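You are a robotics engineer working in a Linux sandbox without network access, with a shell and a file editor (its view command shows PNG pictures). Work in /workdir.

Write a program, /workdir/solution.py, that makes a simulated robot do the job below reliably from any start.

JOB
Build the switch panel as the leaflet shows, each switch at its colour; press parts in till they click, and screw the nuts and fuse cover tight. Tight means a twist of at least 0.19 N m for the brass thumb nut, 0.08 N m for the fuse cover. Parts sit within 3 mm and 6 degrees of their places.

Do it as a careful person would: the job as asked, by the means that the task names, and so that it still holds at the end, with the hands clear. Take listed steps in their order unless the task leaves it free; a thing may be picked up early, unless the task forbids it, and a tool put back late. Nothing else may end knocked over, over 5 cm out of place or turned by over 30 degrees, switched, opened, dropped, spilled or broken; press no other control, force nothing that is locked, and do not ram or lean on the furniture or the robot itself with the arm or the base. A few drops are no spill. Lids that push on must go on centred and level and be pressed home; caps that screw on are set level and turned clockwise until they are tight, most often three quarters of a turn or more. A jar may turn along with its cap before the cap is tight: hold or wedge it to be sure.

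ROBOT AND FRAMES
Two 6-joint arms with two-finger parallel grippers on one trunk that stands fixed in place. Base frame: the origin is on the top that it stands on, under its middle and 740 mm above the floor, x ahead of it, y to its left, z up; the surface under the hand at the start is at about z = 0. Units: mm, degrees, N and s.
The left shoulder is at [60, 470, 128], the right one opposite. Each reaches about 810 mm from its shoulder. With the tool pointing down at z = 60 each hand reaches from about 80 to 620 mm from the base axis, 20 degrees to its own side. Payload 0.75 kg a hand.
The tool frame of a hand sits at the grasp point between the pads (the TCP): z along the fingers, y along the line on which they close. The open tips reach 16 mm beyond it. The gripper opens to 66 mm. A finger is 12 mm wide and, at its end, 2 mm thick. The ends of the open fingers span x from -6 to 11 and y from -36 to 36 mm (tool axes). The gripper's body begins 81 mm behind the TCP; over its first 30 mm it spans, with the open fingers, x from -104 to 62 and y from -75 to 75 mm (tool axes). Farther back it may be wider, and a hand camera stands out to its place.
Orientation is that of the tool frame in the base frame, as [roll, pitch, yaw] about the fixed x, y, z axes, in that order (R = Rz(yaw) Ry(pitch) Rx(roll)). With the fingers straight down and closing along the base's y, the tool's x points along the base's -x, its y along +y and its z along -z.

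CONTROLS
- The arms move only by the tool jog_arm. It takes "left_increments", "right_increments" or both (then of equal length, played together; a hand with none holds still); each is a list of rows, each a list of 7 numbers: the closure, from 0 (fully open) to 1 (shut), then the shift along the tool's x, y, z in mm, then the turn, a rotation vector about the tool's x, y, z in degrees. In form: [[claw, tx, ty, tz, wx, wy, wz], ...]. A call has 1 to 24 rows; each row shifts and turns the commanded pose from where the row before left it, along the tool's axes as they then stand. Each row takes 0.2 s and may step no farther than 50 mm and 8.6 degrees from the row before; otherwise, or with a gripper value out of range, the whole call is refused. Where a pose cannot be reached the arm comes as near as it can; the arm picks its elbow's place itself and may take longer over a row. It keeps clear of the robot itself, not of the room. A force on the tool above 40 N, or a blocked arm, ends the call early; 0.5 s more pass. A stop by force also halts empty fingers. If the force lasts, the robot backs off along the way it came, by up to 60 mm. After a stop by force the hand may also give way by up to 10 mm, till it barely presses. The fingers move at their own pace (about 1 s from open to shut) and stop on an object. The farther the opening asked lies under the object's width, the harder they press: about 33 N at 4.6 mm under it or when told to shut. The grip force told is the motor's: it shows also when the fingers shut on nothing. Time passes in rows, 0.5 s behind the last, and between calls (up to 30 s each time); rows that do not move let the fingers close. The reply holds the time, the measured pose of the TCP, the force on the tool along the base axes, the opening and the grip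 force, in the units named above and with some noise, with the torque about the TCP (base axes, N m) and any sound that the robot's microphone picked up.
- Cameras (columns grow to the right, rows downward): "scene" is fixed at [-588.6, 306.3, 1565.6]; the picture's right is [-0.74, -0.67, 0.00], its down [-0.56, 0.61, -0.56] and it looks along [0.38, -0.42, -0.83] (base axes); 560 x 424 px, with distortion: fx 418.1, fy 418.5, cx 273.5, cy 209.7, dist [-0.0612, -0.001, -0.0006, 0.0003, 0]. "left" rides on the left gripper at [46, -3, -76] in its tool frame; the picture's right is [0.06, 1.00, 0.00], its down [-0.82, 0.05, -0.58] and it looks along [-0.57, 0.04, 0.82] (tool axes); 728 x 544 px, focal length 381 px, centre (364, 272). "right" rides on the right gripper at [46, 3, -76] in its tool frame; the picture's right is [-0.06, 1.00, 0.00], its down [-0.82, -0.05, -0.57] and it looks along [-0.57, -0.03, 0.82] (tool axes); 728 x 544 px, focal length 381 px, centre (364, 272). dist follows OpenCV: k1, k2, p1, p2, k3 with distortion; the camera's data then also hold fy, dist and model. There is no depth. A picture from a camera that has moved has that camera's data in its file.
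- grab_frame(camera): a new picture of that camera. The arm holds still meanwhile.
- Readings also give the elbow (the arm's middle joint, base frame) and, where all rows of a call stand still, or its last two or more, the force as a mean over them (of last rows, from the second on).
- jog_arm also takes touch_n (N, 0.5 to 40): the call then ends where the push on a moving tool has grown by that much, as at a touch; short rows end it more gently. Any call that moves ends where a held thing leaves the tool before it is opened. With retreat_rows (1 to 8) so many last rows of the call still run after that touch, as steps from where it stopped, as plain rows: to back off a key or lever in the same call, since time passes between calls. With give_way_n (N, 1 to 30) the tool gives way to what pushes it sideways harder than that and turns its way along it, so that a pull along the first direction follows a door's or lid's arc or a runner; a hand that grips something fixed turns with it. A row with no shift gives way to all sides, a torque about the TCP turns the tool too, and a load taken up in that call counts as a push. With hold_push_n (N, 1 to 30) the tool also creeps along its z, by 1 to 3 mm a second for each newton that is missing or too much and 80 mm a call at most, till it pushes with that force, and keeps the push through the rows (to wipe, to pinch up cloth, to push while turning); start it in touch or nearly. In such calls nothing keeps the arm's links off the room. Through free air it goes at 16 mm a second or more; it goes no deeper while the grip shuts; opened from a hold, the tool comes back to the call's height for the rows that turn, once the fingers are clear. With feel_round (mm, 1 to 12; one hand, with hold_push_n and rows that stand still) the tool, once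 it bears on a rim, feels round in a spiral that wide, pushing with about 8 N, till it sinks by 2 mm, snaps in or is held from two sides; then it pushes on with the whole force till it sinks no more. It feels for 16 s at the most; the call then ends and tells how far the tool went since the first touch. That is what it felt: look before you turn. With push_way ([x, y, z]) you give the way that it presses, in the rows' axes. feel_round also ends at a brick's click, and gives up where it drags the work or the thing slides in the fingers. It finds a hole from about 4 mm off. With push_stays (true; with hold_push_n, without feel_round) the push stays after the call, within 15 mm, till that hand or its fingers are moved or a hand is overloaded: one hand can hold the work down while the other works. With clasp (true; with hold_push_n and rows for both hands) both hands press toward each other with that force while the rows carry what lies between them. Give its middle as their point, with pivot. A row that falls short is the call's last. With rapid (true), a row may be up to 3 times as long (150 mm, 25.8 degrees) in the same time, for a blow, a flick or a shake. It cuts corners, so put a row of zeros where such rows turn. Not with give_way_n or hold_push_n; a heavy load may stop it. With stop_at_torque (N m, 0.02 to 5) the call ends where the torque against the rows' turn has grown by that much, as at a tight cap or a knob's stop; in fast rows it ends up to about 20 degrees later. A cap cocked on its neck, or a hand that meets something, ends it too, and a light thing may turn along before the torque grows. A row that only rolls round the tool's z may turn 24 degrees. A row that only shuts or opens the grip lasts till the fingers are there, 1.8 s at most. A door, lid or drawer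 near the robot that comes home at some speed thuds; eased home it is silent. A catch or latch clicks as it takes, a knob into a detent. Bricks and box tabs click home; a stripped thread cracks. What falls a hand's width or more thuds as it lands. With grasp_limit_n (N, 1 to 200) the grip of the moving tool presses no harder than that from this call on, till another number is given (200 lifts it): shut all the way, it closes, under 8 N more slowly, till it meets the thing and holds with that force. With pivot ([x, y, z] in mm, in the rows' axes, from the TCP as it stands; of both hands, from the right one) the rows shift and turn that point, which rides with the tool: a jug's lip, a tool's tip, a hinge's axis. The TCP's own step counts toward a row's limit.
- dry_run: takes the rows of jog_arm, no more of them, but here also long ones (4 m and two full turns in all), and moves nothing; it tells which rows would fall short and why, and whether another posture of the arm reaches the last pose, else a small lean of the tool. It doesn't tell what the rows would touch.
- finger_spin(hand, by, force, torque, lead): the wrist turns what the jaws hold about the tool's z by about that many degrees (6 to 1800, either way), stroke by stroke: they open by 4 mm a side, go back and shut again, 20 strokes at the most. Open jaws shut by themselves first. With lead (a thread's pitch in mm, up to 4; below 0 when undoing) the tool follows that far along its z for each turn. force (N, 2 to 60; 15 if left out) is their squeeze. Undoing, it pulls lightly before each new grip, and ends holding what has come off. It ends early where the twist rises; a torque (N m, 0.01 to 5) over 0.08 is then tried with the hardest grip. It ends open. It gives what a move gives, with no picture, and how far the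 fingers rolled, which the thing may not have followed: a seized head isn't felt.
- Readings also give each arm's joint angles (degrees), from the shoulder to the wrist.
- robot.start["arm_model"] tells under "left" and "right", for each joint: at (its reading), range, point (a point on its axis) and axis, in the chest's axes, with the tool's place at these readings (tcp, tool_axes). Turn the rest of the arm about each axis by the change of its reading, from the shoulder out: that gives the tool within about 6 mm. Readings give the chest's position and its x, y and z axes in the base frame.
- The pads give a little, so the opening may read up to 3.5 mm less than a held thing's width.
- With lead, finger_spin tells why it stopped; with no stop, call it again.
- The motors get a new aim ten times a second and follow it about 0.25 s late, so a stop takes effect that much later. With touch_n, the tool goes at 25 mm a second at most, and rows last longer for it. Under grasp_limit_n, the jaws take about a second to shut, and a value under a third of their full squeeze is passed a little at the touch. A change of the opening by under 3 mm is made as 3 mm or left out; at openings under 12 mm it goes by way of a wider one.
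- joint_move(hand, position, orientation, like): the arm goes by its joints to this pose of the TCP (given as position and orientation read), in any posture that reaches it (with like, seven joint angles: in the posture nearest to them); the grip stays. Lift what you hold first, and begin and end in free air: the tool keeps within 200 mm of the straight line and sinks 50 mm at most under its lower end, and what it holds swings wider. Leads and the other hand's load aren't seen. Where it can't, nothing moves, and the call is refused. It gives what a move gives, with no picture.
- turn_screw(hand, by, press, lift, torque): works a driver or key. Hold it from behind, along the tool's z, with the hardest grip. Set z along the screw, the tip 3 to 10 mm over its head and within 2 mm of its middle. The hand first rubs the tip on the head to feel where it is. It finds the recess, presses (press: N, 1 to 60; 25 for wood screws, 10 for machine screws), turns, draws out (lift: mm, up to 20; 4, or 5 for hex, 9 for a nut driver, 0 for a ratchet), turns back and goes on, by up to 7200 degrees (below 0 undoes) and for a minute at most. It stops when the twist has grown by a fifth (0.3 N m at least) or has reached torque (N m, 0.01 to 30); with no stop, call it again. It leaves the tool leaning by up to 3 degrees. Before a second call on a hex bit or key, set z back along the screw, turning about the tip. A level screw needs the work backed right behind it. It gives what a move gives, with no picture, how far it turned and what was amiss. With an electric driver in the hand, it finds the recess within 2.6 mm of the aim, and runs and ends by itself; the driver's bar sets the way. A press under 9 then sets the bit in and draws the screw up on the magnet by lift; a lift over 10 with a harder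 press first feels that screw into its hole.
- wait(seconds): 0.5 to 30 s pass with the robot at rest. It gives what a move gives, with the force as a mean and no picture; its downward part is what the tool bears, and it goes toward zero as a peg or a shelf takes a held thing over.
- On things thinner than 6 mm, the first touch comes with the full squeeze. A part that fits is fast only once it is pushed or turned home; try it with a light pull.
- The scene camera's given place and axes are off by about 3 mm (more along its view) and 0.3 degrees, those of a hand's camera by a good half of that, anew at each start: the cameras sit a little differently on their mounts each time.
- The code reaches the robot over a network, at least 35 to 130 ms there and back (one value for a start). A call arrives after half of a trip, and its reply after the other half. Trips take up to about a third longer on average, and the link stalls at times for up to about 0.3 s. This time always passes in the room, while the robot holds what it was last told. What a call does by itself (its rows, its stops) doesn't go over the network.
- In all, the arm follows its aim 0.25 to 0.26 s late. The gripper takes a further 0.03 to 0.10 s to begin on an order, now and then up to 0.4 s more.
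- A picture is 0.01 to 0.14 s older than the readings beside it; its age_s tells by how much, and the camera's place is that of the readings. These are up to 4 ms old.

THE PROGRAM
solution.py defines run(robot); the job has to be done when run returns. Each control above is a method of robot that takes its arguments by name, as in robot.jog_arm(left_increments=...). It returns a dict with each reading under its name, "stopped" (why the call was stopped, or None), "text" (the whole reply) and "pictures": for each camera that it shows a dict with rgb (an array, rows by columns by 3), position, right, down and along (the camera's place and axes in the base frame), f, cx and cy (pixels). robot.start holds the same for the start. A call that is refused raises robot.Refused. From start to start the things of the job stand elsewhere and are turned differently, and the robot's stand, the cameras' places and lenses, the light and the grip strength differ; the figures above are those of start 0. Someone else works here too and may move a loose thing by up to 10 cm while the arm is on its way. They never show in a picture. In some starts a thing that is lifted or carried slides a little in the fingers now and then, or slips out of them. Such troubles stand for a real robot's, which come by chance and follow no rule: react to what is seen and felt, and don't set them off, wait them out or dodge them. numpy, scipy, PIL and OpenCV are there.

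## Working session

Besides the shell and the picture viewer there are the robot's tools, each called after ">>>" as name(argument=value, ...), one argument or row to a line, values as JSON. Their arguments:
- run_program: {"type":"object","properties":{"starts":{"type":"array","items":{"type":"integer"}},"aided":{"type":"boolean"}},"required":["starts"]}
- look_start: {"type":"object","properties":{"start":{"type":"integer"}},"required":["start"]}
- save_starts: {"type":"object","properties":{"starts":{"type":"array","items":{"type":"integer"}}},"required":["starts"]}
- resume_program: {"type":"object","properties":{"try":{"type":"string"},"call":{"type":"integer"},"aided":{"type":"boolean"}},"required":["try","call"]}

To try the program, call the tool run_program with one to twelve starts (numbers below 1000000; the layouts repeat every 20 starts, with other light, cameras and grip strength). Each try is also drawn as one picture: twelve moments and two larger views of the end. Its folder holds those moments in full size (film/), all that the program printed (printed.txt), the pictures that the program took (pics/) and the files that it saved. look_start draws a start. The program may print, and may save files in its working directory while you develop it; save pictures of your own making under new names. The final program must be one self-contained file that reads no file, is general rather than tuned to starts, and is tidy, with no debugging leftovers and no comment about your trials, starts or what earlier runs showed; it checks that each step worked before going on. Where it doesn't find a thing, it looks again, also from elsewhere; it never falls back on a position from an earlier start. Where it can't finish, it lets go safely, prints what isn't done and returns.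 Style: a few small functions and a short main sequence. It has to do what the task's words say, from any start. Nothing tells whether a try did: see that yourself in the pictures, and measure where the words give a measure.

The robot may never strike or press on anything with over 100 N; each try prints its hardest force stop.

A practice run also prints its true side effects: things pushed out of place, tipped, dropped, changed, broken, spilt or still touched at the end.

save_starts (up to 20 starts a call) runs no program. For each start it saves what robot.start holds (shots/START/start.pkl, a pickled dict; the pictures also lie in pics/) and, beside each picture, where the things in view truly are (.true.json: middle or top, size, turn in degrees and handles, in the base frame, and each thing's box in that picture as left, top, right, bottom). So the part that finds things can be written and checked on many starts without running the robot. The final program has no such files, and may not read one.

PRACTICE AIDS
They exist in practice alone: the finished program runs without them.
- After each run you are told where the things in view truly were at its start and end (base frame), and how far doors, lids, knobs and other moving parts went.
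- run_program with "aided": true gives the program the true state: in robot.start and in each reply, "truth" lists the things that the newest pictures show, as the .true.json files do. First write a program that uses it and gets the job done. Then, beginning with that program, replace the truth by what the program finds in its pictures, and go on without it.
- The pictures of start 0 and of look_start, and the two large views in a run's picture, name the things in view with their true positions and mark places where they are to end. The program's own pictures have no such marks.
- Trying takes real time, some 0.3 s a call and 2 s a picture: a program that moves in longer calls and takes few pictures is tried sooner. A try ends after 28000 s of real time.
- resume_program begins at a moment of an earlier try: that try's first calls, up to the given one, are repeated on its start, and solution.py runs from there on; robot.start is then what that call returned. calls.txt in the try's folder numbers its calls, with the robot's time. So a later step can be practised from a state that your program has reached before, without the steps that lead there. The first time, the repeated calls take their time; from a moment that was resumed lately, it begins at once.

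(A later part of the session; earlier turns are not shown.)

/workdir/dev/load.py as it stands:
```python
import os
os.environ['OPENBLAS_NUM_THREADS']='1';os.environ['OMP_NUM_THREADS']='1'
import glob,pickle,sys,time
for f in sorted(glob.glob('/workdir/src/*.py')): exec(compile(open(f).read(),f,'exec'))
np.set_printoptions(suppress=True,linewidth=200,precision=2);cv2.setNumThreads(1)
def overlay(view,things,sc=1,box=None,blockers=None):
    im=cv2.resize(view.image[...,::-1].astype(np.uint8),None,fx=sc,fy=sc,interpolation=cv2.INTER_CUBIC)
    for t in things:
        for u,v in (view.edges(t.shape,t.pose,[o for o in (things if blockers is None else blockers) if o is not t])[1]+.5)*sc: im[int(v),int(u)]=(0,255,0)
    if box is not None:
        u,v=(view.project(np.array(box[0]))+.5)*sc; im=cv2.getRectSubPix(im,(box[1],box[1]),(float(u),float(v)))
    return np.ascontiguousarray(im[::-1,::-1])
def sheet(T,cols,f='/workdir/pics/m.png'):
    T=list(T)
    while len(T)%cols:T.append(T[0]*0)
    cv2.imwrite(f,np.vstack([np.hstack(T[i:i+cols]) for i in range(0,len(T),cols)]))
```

```bash
cd /workdir && cat src/g_*.py src/h_*.py
```

```text
# ---------------------------------------------------------------- the bench

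# Where the left hand's camera looks in a survey (the right one's mirrors it): x, y, yaw, pitch and distance.
SURVEY = ((-20, 110, -30, 15, 340), (-20, 60, -80, 0, 250), (-30, 100, 10, -10, 220), (125, 40, -55, 25, 260),
          (125, 160, -35, 25, 260), (100, 300, 0, 25, 300), (-40, 330, 20, 25, 300), (-150, 250, -80, 25, 300),
          (-150, 80, -70, 25, 280))


def pointing(position, yaw=0, pitch=0):
    """A tool pose with the fingers down, pitched so that the camera looks more steeply, and turned."""
    return frame(position, rot(Z * yaw) @ rot(Y * pitch) @ DOWN)


class Bench:
    """All that is known about the work, in the frame of the board: x ahead, y to the left, z up from the table."""

    def __init__(self, robot):
        self.arms = [Arm(robot, "left"), Arm(robot, "right")]
        self.board = Thing("board", board_shape(), frame())
        self.housing = Thing("housing", housing_shape(), frame((-65, 0, BOARD_TOP)))
        self.parts = kit(self.housing)
        self.fascia = next(part for part in self.parts if part.name == "fascia")
        self.busy, self.current, self.surveys = None, None, 0

    def things(self, but=None):
        held = [arm.held for arm in self.arms]
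        return [self.board, self.housing] + [
            part for part in self.parts if part.pose is not None and part is not but and part not in held]

    def landmarks(self):
        return [thing for thing in (self.board, self.housing, self.fascia) if thing is not self.current]

    def vacant(self, part, pose):
        """Whether there is room for the part at this pose."""
        points = apply(pose, part.middle + 0.6 * (np.vstack([part.corners, part.middle]) - part.middle))
        return all(thing.shape.distance(apply(inv(thing.pose), points)) > 0 for thing in self.things(part)[1:])

    def stands(self):
        """The feet of the arms and the post between them."""
        shape, post = Shape(), np.mean([arm.errors[:2] for arm in self.arms], 0)
        shape.tubes = [(*arm.foot[:2], radius, 0, top) for arm in self.arms for radius, top in ((105, 30), (75, 190))]
        shape.tubes += [(*post, radius, 0, top) for radius, top in ((54, 70), (42, 135), (30, 900))]
        return shape

    def gaps(self, points, but=None):
        """The distances from the points to the table, the leaflet, the robot's stands and each thing."""
        x, _, z = points.T
        gaps = [z.min(), (0.9 * np.maximum(168 + 0.45 * z - x, z - 280)).min(), self.stands().distance(points)]
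        for thing in self.things(but):
            local = apply(inv(thing.pose), points)
            if thing in (self.board, self.housing, self.fascia) or norm(local).min() < 70:
                gaps.append(thing.shape.distance(local[local[:, 2] < 70]))
        return np.array(gaps)

    def strain(self, arm, pose, gap, but=None):
        """How awkward a tool pose is; infinite where it is out of reach or the hand would touch something."""
        lean = angle(pose[:3, 2], -Z)
        if lean > 62 or (leeway := arm.leeway(pose)) < 0:
            return np.inf
        gaps = self.gaps(apply(pose, hand_points(gap)), but)
        if gaps.min() < 0.5:
            return np.inf
        wrist = arm.joints_for(pose)[[3, 5]] / (60, 130)
        return (lean / 25) ** 2 + wrist @ wrist + 3 * np.exp(-leeway / 5) + 8 * np.exp(-gaps / 3).sum()

    def route(self, arm, goal, height):
        """Joint angles for going up to that height, across and down to the goal."""
        ends = (shifted(pose, Z * max(height - pose[2, 3], 0)) for pose in (arm.pose, goal))
        a, b = (arm.joints_for(pose).clip(*arm.limits.T) for pose in ends)
        across = np.linspace(a, b, 2 + int(abs(b - a) @ (1.6, 1.3, 1.3, 0.8, 0.8, 0.8) / 7))
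        return [*arm.line(arm.pose, arm.tool_at(a), ease=False), *across[1:], *arm.line(arm.tool_at(b), goal)]

    def travel(self, arm, goal):
        """Take the tool to the goal over all that stands on the table, with the other arm out of the way."""
        if self.busy not in (None, arm):
            self.park(self.busy)
        self.busy = arm
        body = hand_points(arm.gap)
        if arm.held:
            body = np.vstack([body, *(apply(arm.hold, hull) for hull in arm.held.shape.hulls())])
        needed = min(20, *(self.gaps(apply(pose, body)).min() - 2 for pose in (arm.pose, goal)))
        for height in (0, 110, 135, 160, 200, 250):
            path = self.route(arm, goal, height)
            if all(self.gaps(apply(arm.tool_at(joints), body)).min() > needed for joints in path):
                break
        arm.follow(path)

    def park(self, arm):
        self.travel(arm, pointing(arm.foot + (240, 0, 260)))
        self.busy = None

    def look(self, arm):
        """A picture from the arm's camera, placed by the board and what stands on it."""
        view, load = arm.picture(), [arm.held.at(arm.pose @ arm.hold)] if arm.held else []
        arm.calibrate(view, self.landmarks(), self.things() + load)
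        return view

    def viewpoint(self, arm, point, yaw, pitch, distance):
        """The tool pose for looking at a point from that side and distance, if the arm can take it."""
        pose = pointing(point, yaw, pitch) @ frame(-apply(arm.mount, Z * distance))
        return [pose] if arm.leeway(pose) > 2 and self.gaps(apply(pose, hand_points(66))).min() > 18 else []

    def close_views(self, part, count):
        """Pictures of a part from sides that show much of it and lie well apart."""
        points, choices, views = apply(part.pose, (part.corners + part.middle) / 2 + 3 * Z), [], []
        for arm, yaw, pitch in itertools.product(self.arms, range(-150, 151, 15), (-10, 5, 20)):
            for pose in self.viewpoint(arm, part.centre, yaw, pitch, 180 + part.size[1] / 5):
                eye = apply(pose, arm.mount[:3, 3])
                hidden = np.any([thing.shape.hides(apply(inv(thing.pose), eye), apply(inv(thing.pose), points))
                                 for thing in self.things(part)], 0).mean()
                cost = 2 * hidden + 0.1 * self.strain(arm, pose, 66) + abs(pitch - 10) / 100
                choices.append((cost, arm, pose, eye - part.centre))
        for _ in range(min(count, len(choices))):
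            _, arm, pose, taken = min(choices, key=lambda choice: choice[0] + 0.5 * (choice[1] is not self.busy))
            self.travel(arm, pose)
            views.append(self.look(arm))
            choices = [(cost + 2 * np.exp(-angle(side, taken) / 25), *rest, side) for cost, *rest, side in choices]
        return views

    def survey_half(self, arm):
        """Pictures of the arm's half of the table, each time from other places. They calibrate the arm, too."""
        side, views = 1 if arm.side == "left" else -1, []
        change = np.random.default_rng(self.surveys).uniform(-1, 1, (len(SURVEY), 5)) * (50, 50, 35, 8, 40)
        for x, y, yaw, pitch, distance in SURVEY + change * bool(self.surveys):
            poses = [pose for less in (0, 10, 20, 30, 45)
                     for pose in self.viewpoint(arm, (x, side * y, BOARD_TOP), side * yaw, pitch - less, distance)]
            if poses:
                self.travel(arm, poses[0])
                views.append(self.look(arm))
        if arm.doubt[0, 0] > 100:
            raise Trouble("the board is not to be seen")
        arm.doubt = np.diag(np.r_[[0.5] * 12, [0.25] * 3, [0.06] * 3])
        for view in views * 2:
            arm.calibrate(view, self.landmarks(), self.things())
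        return views

    def survey(self):
        left, right = self.arms
        views = self.survey_half(left)
        if not self.surveys:
            right.errors[:3] = left.errors[:3]
        views += self.survey_half(right)
        self.surveys += 1
        return views


# ---------------------------------------------------------------- finding parts

def known_pixels(bench, view, margin, extra=()):
    """The pixels that show a known thing, other than the bare board."""
    return view.cover([hull for thing in bench.things() for hull in thing.hulls()][1:] + list(extra), margin)


def clutter(bench, views):
    """The places on the board and the table where the views show something unknown, the clearest first."""
    xs, ys = np.arange(-290, 240, 2), np.arange(-480, 481, 2)
    cells = grid(xs, ys, (10,)).reshape(len(xs), len(ys), 3)
    cells[..., 2] += BOARD_TOP * (abs(cells[..., :2]) < BOARD_HALF).all(-1)
    rim = Shape().rect(0, 0, *2 * BOARD_HALF, 0).edges[::10, :3]
    fixtures = [np.array([a, b, a + Z * BOARD_TOP, b + Z * BOARD_TOP]) for a, b in zip(rim, np.roll(rim, 1, 0))]
    fixtures += [hull.clip(None, (1e3, 1e3, 130)) for hull in bench.stands().hulls()]
    total, weight = 0, 0.3
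    for view in views:
        free, pixels = view.free & ~known_pixels(bench, view, 5, fixtures), view.pixel(view.project(cells))
        tensor = view.gradients()
        xx, yy, xy = (cv2.GaussianBlur(layer[pixels], (0, 0), 5) for layer in tensor * (tensor[0] + tensor[1]) * free)
        seen = cv2.GaussianBlur(np.float32(free[pixels]), (0, 0), 5) + 1e-3
        cornered = np.sqrt(np.maximum(xx + yy - np.hypot(xx - yy, 2 * xy), 0) / seen)
        share = seen * unit(view.camera[:3, 3] - cells)[..., 2] ** 4
        total, weight = total + share * cornered, weight + share
    heat, places = total / weight * ((cells[..., 0] < 165) | (abs(cells[..., 1]) > 300)), []
    while heat.max() > 0.2 and len(places) < 16:
        places.append(cells.reshape(-1, 3)[heat.argmax()])
        heat[norm(cells - places[-1]) < 32] = 0
    return places


def ledges(bench, point):
    """Places near a point where a part could lie on top of other things."""
    places = []
    for x, y in point[:2] + grid((-36, 0, 36), (-36, 0, 36)):
        boxes = [hull for thing in bench.things() for hull in thing.hulls() if len(hull) == 8][1:]
        tops = {round(box[:, 2].max()) for box in boxes
                if (box.min(0)[:2] - 12 < (x, y)).all() and (box.max(0)[:2] + 12 > (x, y)).all()}
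        places += [np.array([x, y, top + 10]) for top in sorted(tops)[-3:]]
    return places


def resting_axes(part, place):
    """The ways a part may rest there, in groups: upright, on its head, on its side, leaning over the board's edge."""
    def spun(axes, span):
        return [rot(Z * yaw) @ axes for yaw in range(0, span, 15)]

    upright = spun(np.eye(3), 1 if part.round else 180)
    groups = [upright, [rot(X * 180) @ axes for axes in upright], spun(rot(X * 90), 360)]
    if not part.round:
        groups.append(spun(rot(Y * 90), 360))
    tilts = [tilt for tilt in range(20, 341, 10) if abs(tilt - 180) > 15] if part.round else (15, 29, 43)
    for outward in (X, -X, Y, -Y):
        if abs(place @ outward - abs(outward[:2]) @ BOARD_HALF - 10) < 35:
            groups.append([rot(np.cross(Z, outward) * tilt) @ axes for tilt in tilts for axes in upright])
    return groups


def tone_of(thing, views):
    _, green, blue = np.vstack([view.image[view.cover(thing.hulls()) & view.free] for view in views]).T + 10
    return "warm" if np.percentile(green / blue, 75) > 1.45 else "light" if np.percentile(green, 75) > 135 else "dark"


def fit_part(bench, part, views, pose, level):
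    """The part fitted to the views from this pose on, kept level or not: (how sure that is, pose)."""
    freedom = spread((3, 3, 1), (0.1, 0.1, 8)) if level else spread((3, 3, 2), 6)
    fit = Fit(views, [part.at(pose)], apply(pose, part.middle), freedom, bench.things(part), (3, 2, 1.2, 1))
    pose, worth = fit.motion @ pose, fit.evidence * (fit.quality > 0.43) * (1.15 if level else 1)
    if worth > 0 and part.tone and tone_of(part.at(pose), views) != part.tone:
        worth *= 0.5
    return worth * (1 if part.round or pose[2, 2] > 0.5 else 0.7), pose


class Spot:
    """A place where something may lie, in the views that show it best."""

    def __init__(self, bench, views, place):
        self.bench, self.place, self.zooms = bench, place, []
        around, on_ledge = place + grid((-15, 0, 15), (-15, 0, 15), (4,)), place[2] > BOARD_TOP + 12
        steps = np.arange(-24, 25, 1.5)
        self.shifts = grid(steps, steps, (place[2] - 10,) if on_ledge else (0, BOARD_TOP))
        worth = [view.shows(around, bench.things()).mean() ** 2 / norm(view.camera[:3, 3] - place) for view in views]
        self.views = [views[i] for i in np.argsort(worth)[::-1][:4] if worth[i] > 0.3 * max(worth)]
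        for view in self.views:
            zoom = view.zoomed(place)
            zoom.free &= on_ledge | ~known_pixels(bench, zoom, 2)
            windows = np.lib.stride_tricks.sliding_window_view(zoom.edge_map(2), (81, 81), (1, 2))
            zoom.free[:] = True
            self.zooms.append((zoom, windows[..., ::2, ::2]))

    def slide(self, part, axes):
        """Where the part, turned like this, best matches the edges of the views: (score, pose)."""
        pose = frame(self.place - axes @ part.middle, axes)
        shifts = self.shifts - Z * apply(pose, part.corners)[:, 2].min()
        score = np.zeros(len(shifts))
        for zoom, windows in self.zooms:
            _, uv, normals = zoom.edges(part.shape, pose, spacing=4)
            column, row = (uv - 39.5).astype(int).clip(0, windows.shape[1] - 1).T
            moves = (zoom.project(self.place + shifts) - zoom.project(self.place)) / 2 + 20
            sums = windows[direction_index(normals), row, column].sum(0)
            score += cv2.remap(sums, np.float32(moves[None]), None, cv2.INTER_LINEAR)[0]
        return score.max(), shifted(pose, shifts[score.argmax()])

    def match(self, part):
        """The pose in which the part best explains what is seen here: (how sure that is, pose)."""
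        guesses = [pose for group in resting_axes(part, self.place)
                   for _, pose in sorted((self.slide(part, axes) for axes in group), key=first)[-3:]]
        return max((fit_part(self.bench, part, self.views, pose, abs(pose[2, 2]) > 0.999) for pose in guesses), key=first)


def find_parts(bench, views, places=()):
    """Forget the loose parts that are not where they were, then find the missing ones that the views show."""
    for part in bench.parts:
        if part.pose is not None and not part.fitted and part is not bench.fascia:
            fit = Fit(views, [part], part.centre, spread(1.5, 2), bench.things(), (2, 1.2))
            if fit.count > 60 and fit.quality < 0.35:
                part.pose = None
    missing, matches = [part for part in bench.parts if part.pose is None], []
    for place in [*clutter(bench, views), *places]:
        spot = Spot(bench, views, place)
        matches += [(*spot.match(kind), shape) for shape, kind in {part.shape: part for part in missing}.items()]
    for worth, pose, shape in sorted(matches, key=first, reverse=True):
        takers = [part for part in missing if part.shape is shape and part.pose is None]
        if takers and worth > 12 and bench.vacant(takers[0], pose):
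            takers[0].pose = pose


def look_around(bench, part):
    """Look at a part closely from several sides; where it is gone, seek it in these views."""
    centre = part.centre
    views = bench.close_views(part, 2 if part.pose[2, 2] > 0.99 else 3)
    level = nudged(part.pose, np.r_[0, 0, 0, rotvec(swing(part.pose[:3, 2], Z * np.sign(part.pose[2, 2])))])
    matches = [fit_part(bench, part, views, shifted(level, -Z * drop), True) for drop in (0, 2, 4)]
    matches.append(fit_part(bench, part, views, part.pose, False))
    if part is bench.fascia:
        fits = [wide_fit(view, [part], centre, spread((35, 25, 12), (12, 20, 15)), bench.things()) for view in views]
        matches += [fit_part(bench, part, views, fit.motion @ part.pose, False) for fit in fits]
    elif centre[2] < BOARD_TOP + 20:
        part.pose = None
        matches.append(Spot(bench, views, np.r_[centre[:2], BOARD_TOP + 3]).match(part))
    worth, pose = max(matches, key=first)
    if worth > 12:
        part.pose = pose
    elif part is not bench.fascia:
        part.pose = None
        find_parts(bench, views, ledges(bench, centre))
    return worth > 12


def locate(bench, part):
    """Make sure of the part's pose, surveying the whole table again if need be."""
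    for _ in range(4):
        if part.pose is None:
            find_parts(bench, bench.survey())
        if part.pose is not None and look_around(bench, part):
            return
    raise Trouble(f"the {part.name} is not to be seen")


def colour_order(bench, views, points):
    """Which of three points is the red, the green and the blue one."""
    colours = [np.log(10 + np.median([view.image[view.pixel(view.project(point))] for view in views
                                      if view.shows(point[None] + Z, bench.things())[0]], 0)) for point in points]
    return max(itertools.permutations(range(3)), key=lambda order: np.trace(np.take(colours, order, 0)))


def take_stock(bench):
    """Find all parts, pair each switch with the hole of its colour and each nut with the nearer stud."""
    views = []
    while bench.surveys < 3 and any(part.pose is None for part in bench.parts):
        views += bench.survey()
        find_parts(bench, views)
    switches, nuts = ([part for part in bench.parts if kind in part.name] for kind in ("switch", "nut"))
    if any(switch.pose is None for switch in switches):
        raise Trouble("a switch is not to be seen")
    poses = [switch.pose for switch in switches]
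    caps = colour_order(bench, views, [apply(pose, Z * 25) for pose in poses])
    labels = colour_order(bench, views, apply(bench.fascia.pose, grid((20,), SWITCH_HOLES, (6,))))
    for switch, cap, label in zip(switches, caps, labels):
        switch.pose, switch.offset[1, 3] = poses[cap], SWITCH_HOLES[label]
    if all(nut.pose is not None for nut in nuts) and nuts[0].centre[1] < nuts[1].centre[1]:
        nuts[0].pose, nuts[1].pose = nuts[1].pose, nuts[0].pose
```

```bash
cd /workdir && cat src/i_*.py src/j_*.py
```

```text
# ---------------------------------------------------------------- choosing a grip

PAD = np.array([3.0, 0, 11])
TIP = np.array([3.0, 0, 16])


class Grip:
    """One way for an arm to hold a part: the tool at this yaw and pitch in the part's frame."""

    def __init__(self, arm, part, yaw, pitch):
        self.arm, self.part, self.pitch, self.width = arm, part, pitch, part.size[0 if yaw % 180 else 1]
        corner = 5 * (abs(np.cos(np.radians(pitch))) + abs(np.sin(np.radians(pitch))))
        height = part.grip + corner if abs(pitch) < 105 else part.corners[:, 2].max() - 2 - corner
        aside = np.sign(pitch) * max(corner + 1 - self.width / 2, 0) * (abs(pitch) > 25)
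        self.pose = pointing(rot(Z * yaw) @ (aside, 0, height), yaw, pitch) @ frame(-PAD)
        self.uppermost = frame(axes=rot(Z * (180 * (pitch > 0) - yaw)))

    def opening(self, room):
        return min(self.width + room, 66)

    def strain(self, bench, pose, room):
        return bench.strain(self.arm, pose @ self.pose, self.opening(room), self.part)


def possible_grips(bench, part):
    """The best ways to take the part where it lies, for each arm and pitch, with their strain."""
    found = []
    for arm, pitch in itertools.product(bench.arms, range(-170, 181, 10)):
        grips = [Grip(arm, part, yaw, pitch) for yaw in range(0, 360, 15 if part.round else 90)]
        found += sorted(((grip.strain(bench, part.pose, 12), grip) for grip in grips), key=first)[:1 if part.round else 4]
    return sorted((pair for pair in found if pair[0] < np.inf), key=first)


def turned(pose, turns):
    return [nudged(pose, np.r_[0, 0, 0, 0, 0, turn]) for turn in turns]


def best_move(bench, grips, goals_for, lift=0):
    """The grip and the goal that strain least together: (strain, grip, goal)."""
    best = np.inf, None, None
    for taking, grip in grips:
        for goal in goals_for(grip) if taking < best[0] else ():
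            best = min(best, (taking + grip.strain(bench, shifted(goal, Z * lift), 7), grip, goal), key=first)
    return best


def seating_move(bench, part, grips):
    across = X if part is bench.fascia else Y
    grips = [(strain + (grip.pitch / 15) ** 2, grip) for strain, grip in grips
             if (part.round or abs(grip.pose[:3, 1] @ across) > 0.9) and abs(grip.pitch) <= part.lean]
    turns = range(0, 360, 15) if part.round else (0,) if part is bench.fascia else (0, 180)
    return best_move(bench, sorted(grips, key=first), lambda grip: turned(part.seat, turns), 6)


def free_spots(bench, part, teams):
    """Places on the board that an arm of each team reaches, the roomiest first."""
    around = np.array([rot(Z * turn) @ (radius, 0, z) for turn in range(0, 360, 30)
                       for radius, z in ((12, 19), (30, 19), (45, 30), (65, 48), (90, 65))])
    spots = [spot for spot in grid(range(-130, 125, 15), range(-300, 301, 20), (0,))
             if all(any(arm.reaches(spot) for arm in team) for team in teams)
             and bench.vacant(part, frame(spot + Z * BOARD_TOP))]
    spots.sort(key=lambda spot: np.exp(-np.delete(bench.gaps(around + spot, part), 0).clip(-4) / 6).sum()
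               + (norm(spot - part.seat[:3, 3]) + norm(spot - part.centre) + abs(spot[0])) / 3000)
    apart = []
    for spot in spots:
        if all(norm(spot - other) > 35 for other in apart):
            apart.append(spot)
    return apart[:10]


def on_board(part, pose):
    return shifted(pose, Z * (BOARD_TOP - apply(pose, part.corners)[:, 2].min()))


def staging_move(bench, part, grips, tilt):
    """A move that leaves the part on a free place of the board, at this tilt and fit for the next move."""
    arms, moves = {grip.arm for _, grip in grips}, []
    next_arms = arms if tilt else [arm for arm in bench.arms if arm.reaches(part.seat[:3, 3])] or bench.arms
    next_grips = [Grip(arm, part, yaw, sign * max(tilt - 50, 0)) for arm in next_arms for yaw, sign in ((0, -1), (180, 1))]
    for spot in free_spots(bench, part, (arms, next_arms)):
        goals = [goal for goal in turned(frame(spot, rot(Y * tilt)), range(0, 360, 15))
                 if any(grip.strain(bench, on_board(part, goal), 16) < np.inf for grip in next_grips)]
        moves.append(best_move(bench, grips, lambda grip: [
            on_board(part, goal @ grip.uppermost if tilt else goal) for goal in goals]))
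        if sum(move[0] < np.inf for move in moves) == 3:
            break
    return min(moves, key=first, default=(np.inf, None, None))


def choose_move(bench, part):
    """How to take the part, and where to: its seat if that can be done, else a place on the way."""
    grips = possible_grips(bench, part)
    _, grip, goal = seating_move(bench, part, grips)
    if grip:
        return grip, goal, True
    for tilt in (0, 90, 180):
        _, grip, goal = staging_move(bench, part, grips, tilt)
        if grip:
            return grip, goal, False
    raise Trouble("there is no way to take it")


# ---------------------------------------------------------------- moving parts

def check_grip(arm, width):
    if abs(arm.gap + 1.2 - width) > min(4, width / 2):
        raise Trouble(f"the {arm.side} hand does not hold it")


def clear_way(tool):
    """The most upright direction in which the fingers slide off what they hold."""
    return unit(Z - tool[:3, 1] * tool[2, 1])


def pick(bench, grip):
    arm, part = grip.arm, grip.part
    up = clear_way(part.pose @ grip.pose)
    bench.travel(arm, shifted(part.pose @ grip.pose, up * 50))
    freedom = spread((2, 2, 0.2), (0.1, 0.1, 3))
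    fit = Fit([bench.look(arm)], [part], part.centre, freedom, bench.things())
    if fit.quality < 0.35 or norm(fit.twist[:3]) > 4:
        raise Trouble("it has moved")
    part.pose = fit.motion @ part.pose
    tool = part.pose @ grip.pose
    arm.open(grip.opening(12))
    arm.settle(shifted(tool, up * 25), 1)
    arm.move(tool, 10)
    arm.settle(tool, 0.7)
    arm.open(0)
    check_grip(arm, grip.width)
    arm.held, arm.hold, arm.width = part, inv(arm.pose) @ part.pose, grip.width
    arm.hold[1, 3] -= apply(arm.hold, part.middle)[1]
    arm.move(shifted(tool, up * 40), 10)


def sight_load(arm, view):
    """Measure how the held part sits in the fingers."""
    check_grip(arm, arm.width)
    load, pivot, axes = arm.held.at(arm.pose @ arm.hold), apply(arm.pose, PAD), np.kron(np.eye(2), arm.pose[:3, :3])
    near = Fit([view], [load], pivot, axes @ spread((1, 0.5, 1), (0.5, 1.5, 0.5)) @ axes.T)
    slid = wide_fit(view, [load], pivot, axes @ spread((3, 0.5, 3), (1.5, 8, 1.5)) @ axes.T, ())
    fit = slid if slid.evidence > 1.15 * near.evidence + 5 else near
    arm.hold = inv(arm.pose) @ fit.motion @ load.pose
    return norm(fit.twist[:3]) + norm(fit.twist[3:]) / 3


def sight_panel(bench, arm, view):
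    """Measure where the panel stands in its jig, and where on it the held part's host is."""
    panel, host = [bench.housing] + [part for part in bench.parts if part.fitted], arm.held.host
    for things, play in ((panel, 1), ([host], 0.2 * (host is not bench.housing) + 0.001)):
        freedom = spread((play, play, 0.001), (0.001, 0.001, 0.4 * play))
        fit = Fit([view], things, host.pose[:3, 3], freedom, panel + [arm.held.at(arm.pose @ arm.hold)])
        for thing in things:
            thing.pose = fit.motion @ thing.pose if fit.quality > 0.4 else thing.pose


def lower(arm, tool):
    """Lower the tool toward a pose until it rests on something. Gives the height that is left."""
    height = arm.pose[2, 3] - tool[2, 3]
    while True:
        height -= 3
        arm.move(shifted(tool, Z * height), 1.5, free=False)
        left = arm.pose[2, 3] - tool[2, 3]
        if (left > height + 1.5 and arm.load > 4) or left > height + 9 or left < -4:
            return left


def feel(arm, tool, left, wiggle):
    """Bear lightly on a rim and circle ever wider until the held part sinks in."""
    base = arm.bear(shifted(tool, Z * left), 4)
    for radius in (1, 2, 3, 4):
        turn = np.linspace(0, 2 * np.pi, 18)
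        steps = np.c_[np.cos(turn), np.sin(turn), wiggle * np.sin(3 * turn)] * (radius + turn[:, None] / 6.3 - 0.5)
        arm.jog([base + arm.wrist_step(step) for step in steps])
        if arm.pose[2, 3] - tool[2, 3] < left - 1.5:
            return True
    return False


def release(arm):
    """Let go where the part rests, and lift the open hand clear."""
    arm.ease_to(arm.joints)
    if arm.held:
        arm.held.pose, arm.held = arm.pose @ arm.hold, None
    arm.open(arm.gap + 8)
    arm.move(shifted(arm.pose, clear_way(arm.pose) * max(25, 75 - arm.pose[2, 3] + TIP[2])), 10)
    arm.open(66)


def set_down(bench, arm, goal):
    bench.travel(arm, shifted(goal, Z * 25) @ inv(arm.hold))
    sight_load(arm, bench.look(arm))
    tool = goal @ inv(arm.hold)
    arm.settle(shifted(tool, Z * 18), 0.6)
    arm.move(shifted(tool, Z * 6), 4)
    lower(arm, tool)
    release(arm)


def line_up(bench, arm, turn, height):
    """Hold the part exactly over its seat at that height, and give the tool's pose with the part seated."""
    part = arm.held
    for look in range(5):
        arm.settle(shifted(part.seat @ turn, Z * (height + (2 if look else 12))) @ inv(arm.hold), 1)
        view = bench.look(arm)
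        change = sight_load(arm, view)
        sight_panel(bench, arm, view)
        if look and change < 1.5:
            break
    tool = part.seat @ turn @ inv(arm.hold)
    arm.settle(shifted(tool, Z * height), 0.4)
    return tool


def insert(bench, arm, goal):
    """Bring the held part into its seat, feeling for the way where it catches, and leave it there."""
    part, clicks = arm.held, arm.clicks
    turn, in_bay = inv(part.seat) @ goal, part.host is bench.housing and part.offset[2, 3] < 10
    height = (32 if in_bay else part.entry) + 3
    bench.travel(arm, shifted(goal, Z * (height + 18)) @ inv(arm.hold))
    for _ in range(3):
        tool = line_up(bench, arm, turn, height)
        for _ in range(3):
            left = lower(arm, tool)
            if left < part.started:
                part.clicked = arm.clicks > clicks
                return release(arm)
            if not feel(arm, tool, left, 0 if part.round else 0.4):
                break
        arm.move(shifted(arm.pose, Z * (height + 5 - left)), 5)
    raise Trouble("it does not go in")


def recover(bench):
    """After a mishap: put back what is still held, and get the hand clear."""
    arm = bench.busy
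    if arm is None:
        return
    if arm.held and arm.gap > arm.width / 2 and "left the tool" not in arm.reply["text"]:
        with contextlib.suppress(Trouble):
            arm.move(shifted(arm.pose, Z * 40), 8)
            return set_down(bench, arm, arm.held.pose)
    with contextlib.suppress(Trouble):
        release(arm)


# ---------------------------------------------------------------- fastening

def best_stance(bench, part, poses, gap):
    """The arm and the tool pose among these that strain least."""
    strain, arm, pose = min(((bench.strain(arm, pose, gap, part) + 2 * (arm is not bench.busy), arm, pose)
                             for arm in bench.arms for pose in poses), key=first)
    if strain == np.inf:
        raise Trouble("its seat is out of reach")
    return arm, pose


def press(bench, part):
    """Press on the part with the fingertips, harder and harder until it clicks if it is of that kind."""
    gap, height = part.pressed
    poses = [part.pose @ pointing(Z * height, yaw, pitch) @ frame(-TIP)
             for yaw in range(0, 360, 30 if part.round else 90) for pitch in (0, -10, 10, -20, 20, -30)]
    arm, tool = best_stance(bench, part, poses, gap)
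    bench.travel(arm, shifted(tool, Z * max(25, 92 - tool[2, 3])))
    arm.open(gap)
    arm.settle(shifted(tool, Z * max(8, 92 - tool[2, 3])), 0.7)
    arm.settle(shifted(tool, Z * 6), 0.7)
    clicks = arm.clicks
    lower(arm, tool)
    for force in range(8, 45 if part.snaps else 9, 4):
        if arm.clicks == clicks and arm.load < 33:
            arm.ease_to(arm.bear(shifted(tool, Z * (arm.pose[2, 3] - tool[2, 3])), force))
    part.clicked |= arm.clicks > clicks
    release(arm)


def regrip(arm, part, spin):
    """Take a fresh grip on a screwed part, with the wrist turned to this angle and its axis on the thread's."""
    arm.open(part.size[0] + 11)
    joints = arm.joints_for(part.seat @ pointing(Z * (part.grip + 2 + TIP[2])))
    joints[5] = spin * arm.sign
    arm.jog(arm.spun((joints[5] - arm.joints[5]) * arm.sign, 22))
    arm.settle(arm.tool_at(joints), 0.6)
    arm.open(0)
    check_grip(arm, part.size[0])


def tighten(arm, torque):
    """Turn on in small steps until the twist is well above the torque asked. Tells whether it got there."""
    twists = []
    for step in range(20):
        arm.jog(arm.spun(3, 1.5))
        twists.append(arm.twist)
        if sum(twists[-3:]) / 3 > 1.35 * torque + 0.07:
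            return True
    return False


def screw(bench, part):
    """Turn the part clockwise, stroke by stroke, until it is tight."""
    poses = [part.seat @ pointing(Z * (part.grip + 2 + TIP[2]), yaw) for yaw in range(0, 360, 30)]
    arm, tool = best_stance(bench, part, poses, part.size[0] + 11)
    bench.travel(arm, shifted(tool, Z * 30))
    for _ in range(12):
        regrip(arm, part, -160)
        if not arm.jog(arm.spun(312, 13), stop_at_torque=0.08) or arm.twist > 0.11:
            arm.ease_to(arm.joints)
            regrip(arm, part, -40)
            part.clicked = tighten(arm, part.torque)
            if part.clicked:
                break
    release(arm)


# ---------------------------------------------------------------- the job

def advance(bench, part):
    """Look where the part is and take the next step with it."""
    locate(bench, part)
    if part.proud < 1 and (part.clicked or not (part.snaps or part.torque)):
        part.fitted = True
    elif part.proud < part.started:
        (screw if part.torque else press)(bench, part)
    else:
        grip, goal, final = choose_move(bench, part)
        pick(bench, grip)
        (insert if final else set_down)(bench, grip.arm, goal)


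def install(bench, part):
    bench.current = part
    for _ in range(14):
        try:
            advance(bench, part)
        except Trouble as trouble:
            print(f"{part.name}: {trouble}")
            recover(bench)
        if part.fitted:
            return
    raise Trouble(f"the {part.name} could not be fitted")


def run(robot):
    bench = Bench(robot)
    try:
        for arm in bench.arms:
            bench.park(arm)
        take_stock(bench)
        for part in bench.parts:
            install(bench, part)
        print("The panel is built.")
    except (Trouble, robot.Refused) as trouble:
        print(f"Stopped: {trouble}. Not done:", ", ".join(part.name for part in bench.parts if not part.fitted))
    with contextlib.suppress(Trouble, robot.Refused):
        if bench.busy:
            bench.park(bench.busy)
```

```bash
cd /workdir && cat dev/dbg.py && cat dev/ed.py && cat lg
```

```text
import pickle,time,os,traceback
np.set_printoptions(suppress=True,linewidth=200,precision=1);cv2.setNumThreads(1)
def log(*a): print(*('%.2f'%x if isinstance(x,float) else x for x in a),file=open('log.txt','a'))
VIEWS=[];TAG=[''];CALLS=[0]
_note=Arm.note
def note(s,r):
    _note(s,r)
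    x=[l[:110] for l in r['text'].split('\n') if not l.startswith(('left','right','chest','t:','stops so')) and 'joints allow' not in l]
    if x: log('   TEXT',r['t'],x)
Arm.note=note
class Rob:
    def __init__(s,r): s.r=r;s.truth=r.start.get('truth');s.board=None;s.see(r.start)
    def __getattr__(s,k): return getattr(s.r,k)
    def see(s,r):
        s.truth=r.get('truth')
        for t in s.truth or []:
            if t['name']=='switch panel board': s.board=np.array(t['centre'])*(1,1,0)
    def grab_frame(s,**k): CALLS[0]+=1;r=s.r.grab_frame(**k);s.see(r);s.last=r;return r
    def jog_arm(s,**k): CALLS[0]+=1;return s.r.jog_arm(**k)
_look=Bench.look
def look(B,arm):
    q=arm.joints;v=_look(B,arm);v.n=len(VIEWS)
    VIEWS.append(dict(tag=TAG[-1],side=arm.side,camera=v.camera,mount=arm.mount,gap=arm.gap,joints=v.joints,read=q,f=v.focal,tool=arm.pose,truth=arm.robot.truth,errors=[a.errors for a in B.arms],things=[(t.name,t.pose) for t in B.things()]+([(arm.held.name,arm.pose@arm.hold)] if arm.held else []),fitted=[p.name for p in B.parts if p.fitted],current=B.current and B.current.name))
    if not v.n: log(list(arm.robot.last))
    log('    look',v.n,arm.side[0],'q %.2f n %d'%(v.fit.quality,v.fit.count),norm(v.fit.twist[:3]));return v
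Bench.look=look
_cal=Chain.calibrate
def cal(s,v,*a,**k):
    f=_cal(s,v,*a,**k);v.fit=f
    if hasattr(v,'n'): VIEWS[v.n]['camera']=v.camera
    return f
Chain.calibrate=cal
def ps(P): return 'None' if P is None else '%s tilt %.0f yaw %.0f'%(P[:3,3],angle(P[:3,2],Z),np.degrees(np.arctan2(P[1,0],P[0,0])))
TN={'dimmer':'dimmer unit','LED driver':'led driver','fascia':'plywood fascia','left nut':'brass thumb nut','right nut':'brass thumb nut','knob':'dimmer knob','outlet':'round outlet',**{c+' switch':c+' snap-in switch' for c in('red','green','blue')}}
def tru(B,p):
    R=B.arms[0].robot
    return ' '.join('TRUE %s z%s t%d'%((t['centre']-R.board)[:2],t['foot_top_z'][0],t['tilt']) for t in R.truth or [] if t['name']==TN.get(p.name,p.name) and R.board is not None)
def hook(name,after,before=None):
    f=globals()[name]
    def g(*a,**k):
        if before: before(*a)
        TAG.append(name)
        try: r=f(*a,**k)
        finally: TAG.pop()
        if after: after(r,*a)
        return r
    globals()[name]=g
def frc(a): return np.array(a.reply[a.side+'_contact_force'])
hook('advance',None,lambda B,p:log('==',p.name,'call',CALLS[0],'cpu %.0f'%time.process_time()))
hook('look_around',lambda r,B,p:log('  seen',r,ps(p.pose),'proud',p.proud if p.pose is not None else 0,tru(B,p)))
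hook('find_parts',lambda r,B,*a:log('  found',' | '.join(p.name+' '+ps(p.pose) for p in B.parts if not p.fitted)))
hook('choose_move',lambda r,B,p:log('  move',r[0].arm.side,'pitch',r[0].pitch,'final' if r[2] else 'STAGE',ps(r[1])))
hook('pick',lambda r,B,g:log('  picked gap',g.arm.gap,'hold',twist_between(inv(g.pose),g.arm.hold)))
H=[0]
hook('sight_load',lambda r,a,v:log('  load',r,twist_between(H[0],a.hold),'gap',a.gap),lambda a,v:H.__setitem__(0,a.hold))
hook('line_up',lambda r,B,a,*x:log('  lined',-twist_between(a.pose,r),'host',a.held.host.pose[:3,3]))
hook('lower',lambda r,a,t:log('  lowered',-twist_between(a.pose,t),frc(a)))
hook('feel',lambda r,a,t,*x:log('  FEEL',r,-twist_between(a.pose,t),frc(a)))
hook('recover',None,lambda B:log('  RECOVER call',CALLS[0],traceback.format_exc().strip().split('\n')[-1],[l.split(' in ')[-1] for l in traceback.format_exc().split('\n') if 'File' in l and not l.endswith(' g')]))
for n in('press','screw','tighten','regrip','release','insert','set_down','take_stock'): hook(n,None)
_jog=Arm.jog
def jog(s,aims,**k):
    r=_jog(s,aims,**k)
    if TAG[-1]=='tighten' or k: log('    tw %.0f'%(s.joints[5]*s.sign),s.twist,s.gap,frc(s))
    elif TAG[-1]=='press' and s.load>6: log('    press',s.pose[:3,3],frc(s))
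    elif norm(frc(s))>14: log('    FORCE',TAG[-2:],'call',CALLS[0],s.pose[:3,3],frc(s))
    return r
Arm.jog=jog
_run=run
def run(robot):
    try: _run(Rob(robot))
    finally: pickle.dump(VIEWS,open('views.pkl','wb'));log('END calls',CALLS[0],'cpu %.0f'%time.process_time())
def sub(f,a,b):
    import glob
    f=glob.glob('/workdir/src/'+f+'*.py')[0] if '/' not in f else f
    s=open(f).read();assert s.count(a)==1,(f,a,s.count(a));open(f,'w').write(s.replace(a,b))
def between(f,a,b,new):
    import glob
    f=glob.glob('/workdir/src/'+f+'*.py')[0] if '/' not in f else f
    s=open(f).read();i=s.index(a);j=s.index(b,i+1) if b else len(s);open(f,'w').write(s[:i]+new+s[j:])
#!/bin/bash
sed -e 's/  */ /g' -e 's/\[ /[/g' -e 's/ \]/]/g' runs/$1/log.txt
```

```bash
cd /workdir && cat dev/tr.py dev/vw.py dev/t_find.py; ls runs runs/014* | head -60
```

```text
__name__='x';exec(open('/workdir/dev/vw.py').read())
NAMES={'terminal block':'terminal block','dimmer unit':'dimmer','led driver':'LED driver','brass thumb nut':'left nut','dimmer knob':'knob','fuse cover':'fuse cover'}
RUNS=sorted((r[14:] for r in glob.glob('/workdir/runs/013*')),key=lambda r:int(r.split('start')[1]))
def board(V):
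    return np.array(next(t for v in V.values() for t in v.truth if t['name']=='switch panel board')['centre'])*(1,1,0)
def truths(views,b):
    T={}
    for v in views:
        for t in v.truth:
            if t['name'] in NAMES: T[(t['name'],*(np.array(t['centre'][:2])//1 if 'nut' in t['name'] else ()))]=dict(t,c=t['centre']-b,kind=NAMES[t['name']])
    return list(T.values())
def prep(run):
    V=load(run);b=board(V);S=[v for v in V.values() if v.tag=='survey']
    B=Bench(FakeRobot(int(run.split('start')[1])));f='/tmp/cam_%s.pkl'%run
    if not os.path.exists(f):
        for A in B.arms:
            W=[v for v in V.values() if v.side==A.side];A.mount=W[0].mount
            if run.endswith('28') and A.side=='right': A.mount=frame(Chain(FakeRobot(0).start,'right').reported_mount[:3,3]-(.63,4.55,.72),A.mount[:3,:3])
            print(run,A.side,np.array([A.calibrate(v,B.landmarks(),B.things()).quality for v in W]))
            for v in W: A.calibrate(v,B.landmarks(),B.things())
        pickle.dump(([v.camera for v in V.values()],[(A.errors,A.mount) for A in B.arms]),open(f,'wb'))
    C,E=pickle.load(open(f,'rb'))
    for v,c in zip(V.values(),C): v.camera=c
    for A,e in zip(B.arms,E): A.errors,A.mount=e
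    return B,V,S,b
def bench_at(run,v):
    B=Bench(FakeRobot(int(run.split('start')[1].split('_')[0])));P={t.name:t.pose for t in v.things}
    for A,e in zip(B.arms,v.errors): A.errors=e
    for p in B.parts: p.pose=P.get(p.name);p.fitted=p.name in v.fitted
    B.housing.pose=P['housing'];B.current=next((p for p in B.parts if p.name==v.current),None);return B
def groups(run,tag='look_around'):
    D=pickle.load(open(f'/workdir/runs/{run}/views.pkl','rb'));G=[]
    key=lambda i:(D[i]['tag'],D[i]['current'],str(dict(D[i]['things']).get(D[i]['current'])))
    return [list(g) for k,g in itertools.groupby(range(len(D)),key) if k[0]==tag]
# usage: vw.py RUN cols scale idx[@x,y,z,size | @size] ...   (overlay of the model on saved views; idx with leading n = no overlay)
exec(open('/workdir/dev/load.py').read())
def shapes(): return {**{p.name:p.shape for p in kit(None)},'board':board_shape(),'housing':housing_shape()}
def load(run,pick=lambda i,d:True):
    out={};SH=shapes();F=sorted((f for f in glob.glob(f'/workdir/runs/{run}/pics/*.png') if '/000_' not in f),key=lambda f:int(f.split('/')[-1].split('_')[0]))
    for i,d in enumerate(pickle.load(open(f'/workdir/runs/{run}/views.pkl','rb'))):
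        if not pick(i,d): continue
        v=View(dict(rgb=cv2.imread(F[i])[...,::-1],f=d['f'],cx=364,cy=272),d['joints'],d['mount'],d['gap']);v.__dict__.update(d);v.n=i
        v.things=[Thing(n,SH[n],p) for n,p in d['things']];out[i]=v
    return out
class FakeRobot:
    def __init__(s,st): s.start=pickle.load(open(f'/workdir/shots/{st%20}/start.pkl','rb'))
def fake_bench(run,v):
    B=Bench(FakeRobot(int(run.split('start')[1])))
    for a,e in zip(B.arms,v.errors): a.errors=e
    return B
if __name__=='__main__':
    I=[int(a.split('@')[0].lstrip('n')) for a in sys.argv[4:]];V=load(sys.argv[1],lambda i,d:i in I);T=[]
    for a in sys.argv[4:]:
        i,_,b=a.partition('@');v=V[int(i.lstrip('n'))];box=None
        if b:
            b=b.split(',')
            box=([float(x) for x in b[:3]] if len(b)==4 else apply(v.tool,(0,0,15)),int(b[-1]))
        im=overlay(v,[] if i[0]=='n' else v.things,float(sys.argv[3]),box);cv2.putText(im,i+v.tag,(3,12),0,.45,(0,255,255),1);T.append(im)
    sheet(T,int(sys.argv[2]))
exec(open('/workdir/dev/tr.py').read())
for run in RUNS:
    B,V,S,b=prep(run);T=truths(S,b);t0=time.time();B.survey=lambda:(setattr(B,'surveys',B.surveys+3),S)[1]
    take_stock(B);out=[]
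    for p in B.parts:
        ts=[t for t in T if t['kind']==p.name.replace('right','left')]
        if p.pose is None: out.append(p.name+' MISSING')
        elif ts:
            t=min(ts,key=lambda t:norm(t['c']-p.centre));e=norm((apply(p.pose,Z*p.size[2]/2)-t['c'])[:2]);a=abs(angle(p.pose[:3,2],Z)-t['tilt'])
            if e>1.5 or a>4: out.append('%s %.1f %.0f'%(p.name,e,a))
    print(run,'%.0fs'%(time.time()-t0),out,[(int(p.pose[1,3]),int(p.offset[1,3])) for p in B.parts if 'switch' in p.name]);t0=time.time();out=[]
    for p in B.parts:
        s=''
        for k in range(5):
            try: g,goal,fin=choose_move(B,p)
            except Trouble: s+='NOWAY';break
            s+='%s%d%s '%(g.arm.side[0],g.pitch,'' if fin else '>%d,%d'%tuple(goal[:2,3]));p.pose=goal
            if fin: break
        p.pose=p.seat;out.append(p.name.split()[-1]+':'+s)
    print('   %.0fs'%(time.time()-t0),*out)
runs:
002_start1
003_start0
004_start1
004_start16
004_start6
004_start7
005_start15
006_start16
007_start0
007_start15
008_start15
009_start15
010_start15
011_start15
011_start16
012_start15
013_start21
013_start22
013_start23
013_start24
013_start28
013_start30
013_start32
013_start34
013_start37
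013_start6
014_start0
014_start21

runs/014_start0:
calls.txt
film
film.png
log.txt
pics
printed.txt
solution.py
views.pkl

runs/014_start21:
calls.txt
film
film.png
log.txt
pics
printed.txt
solution.py
views.pkl
```

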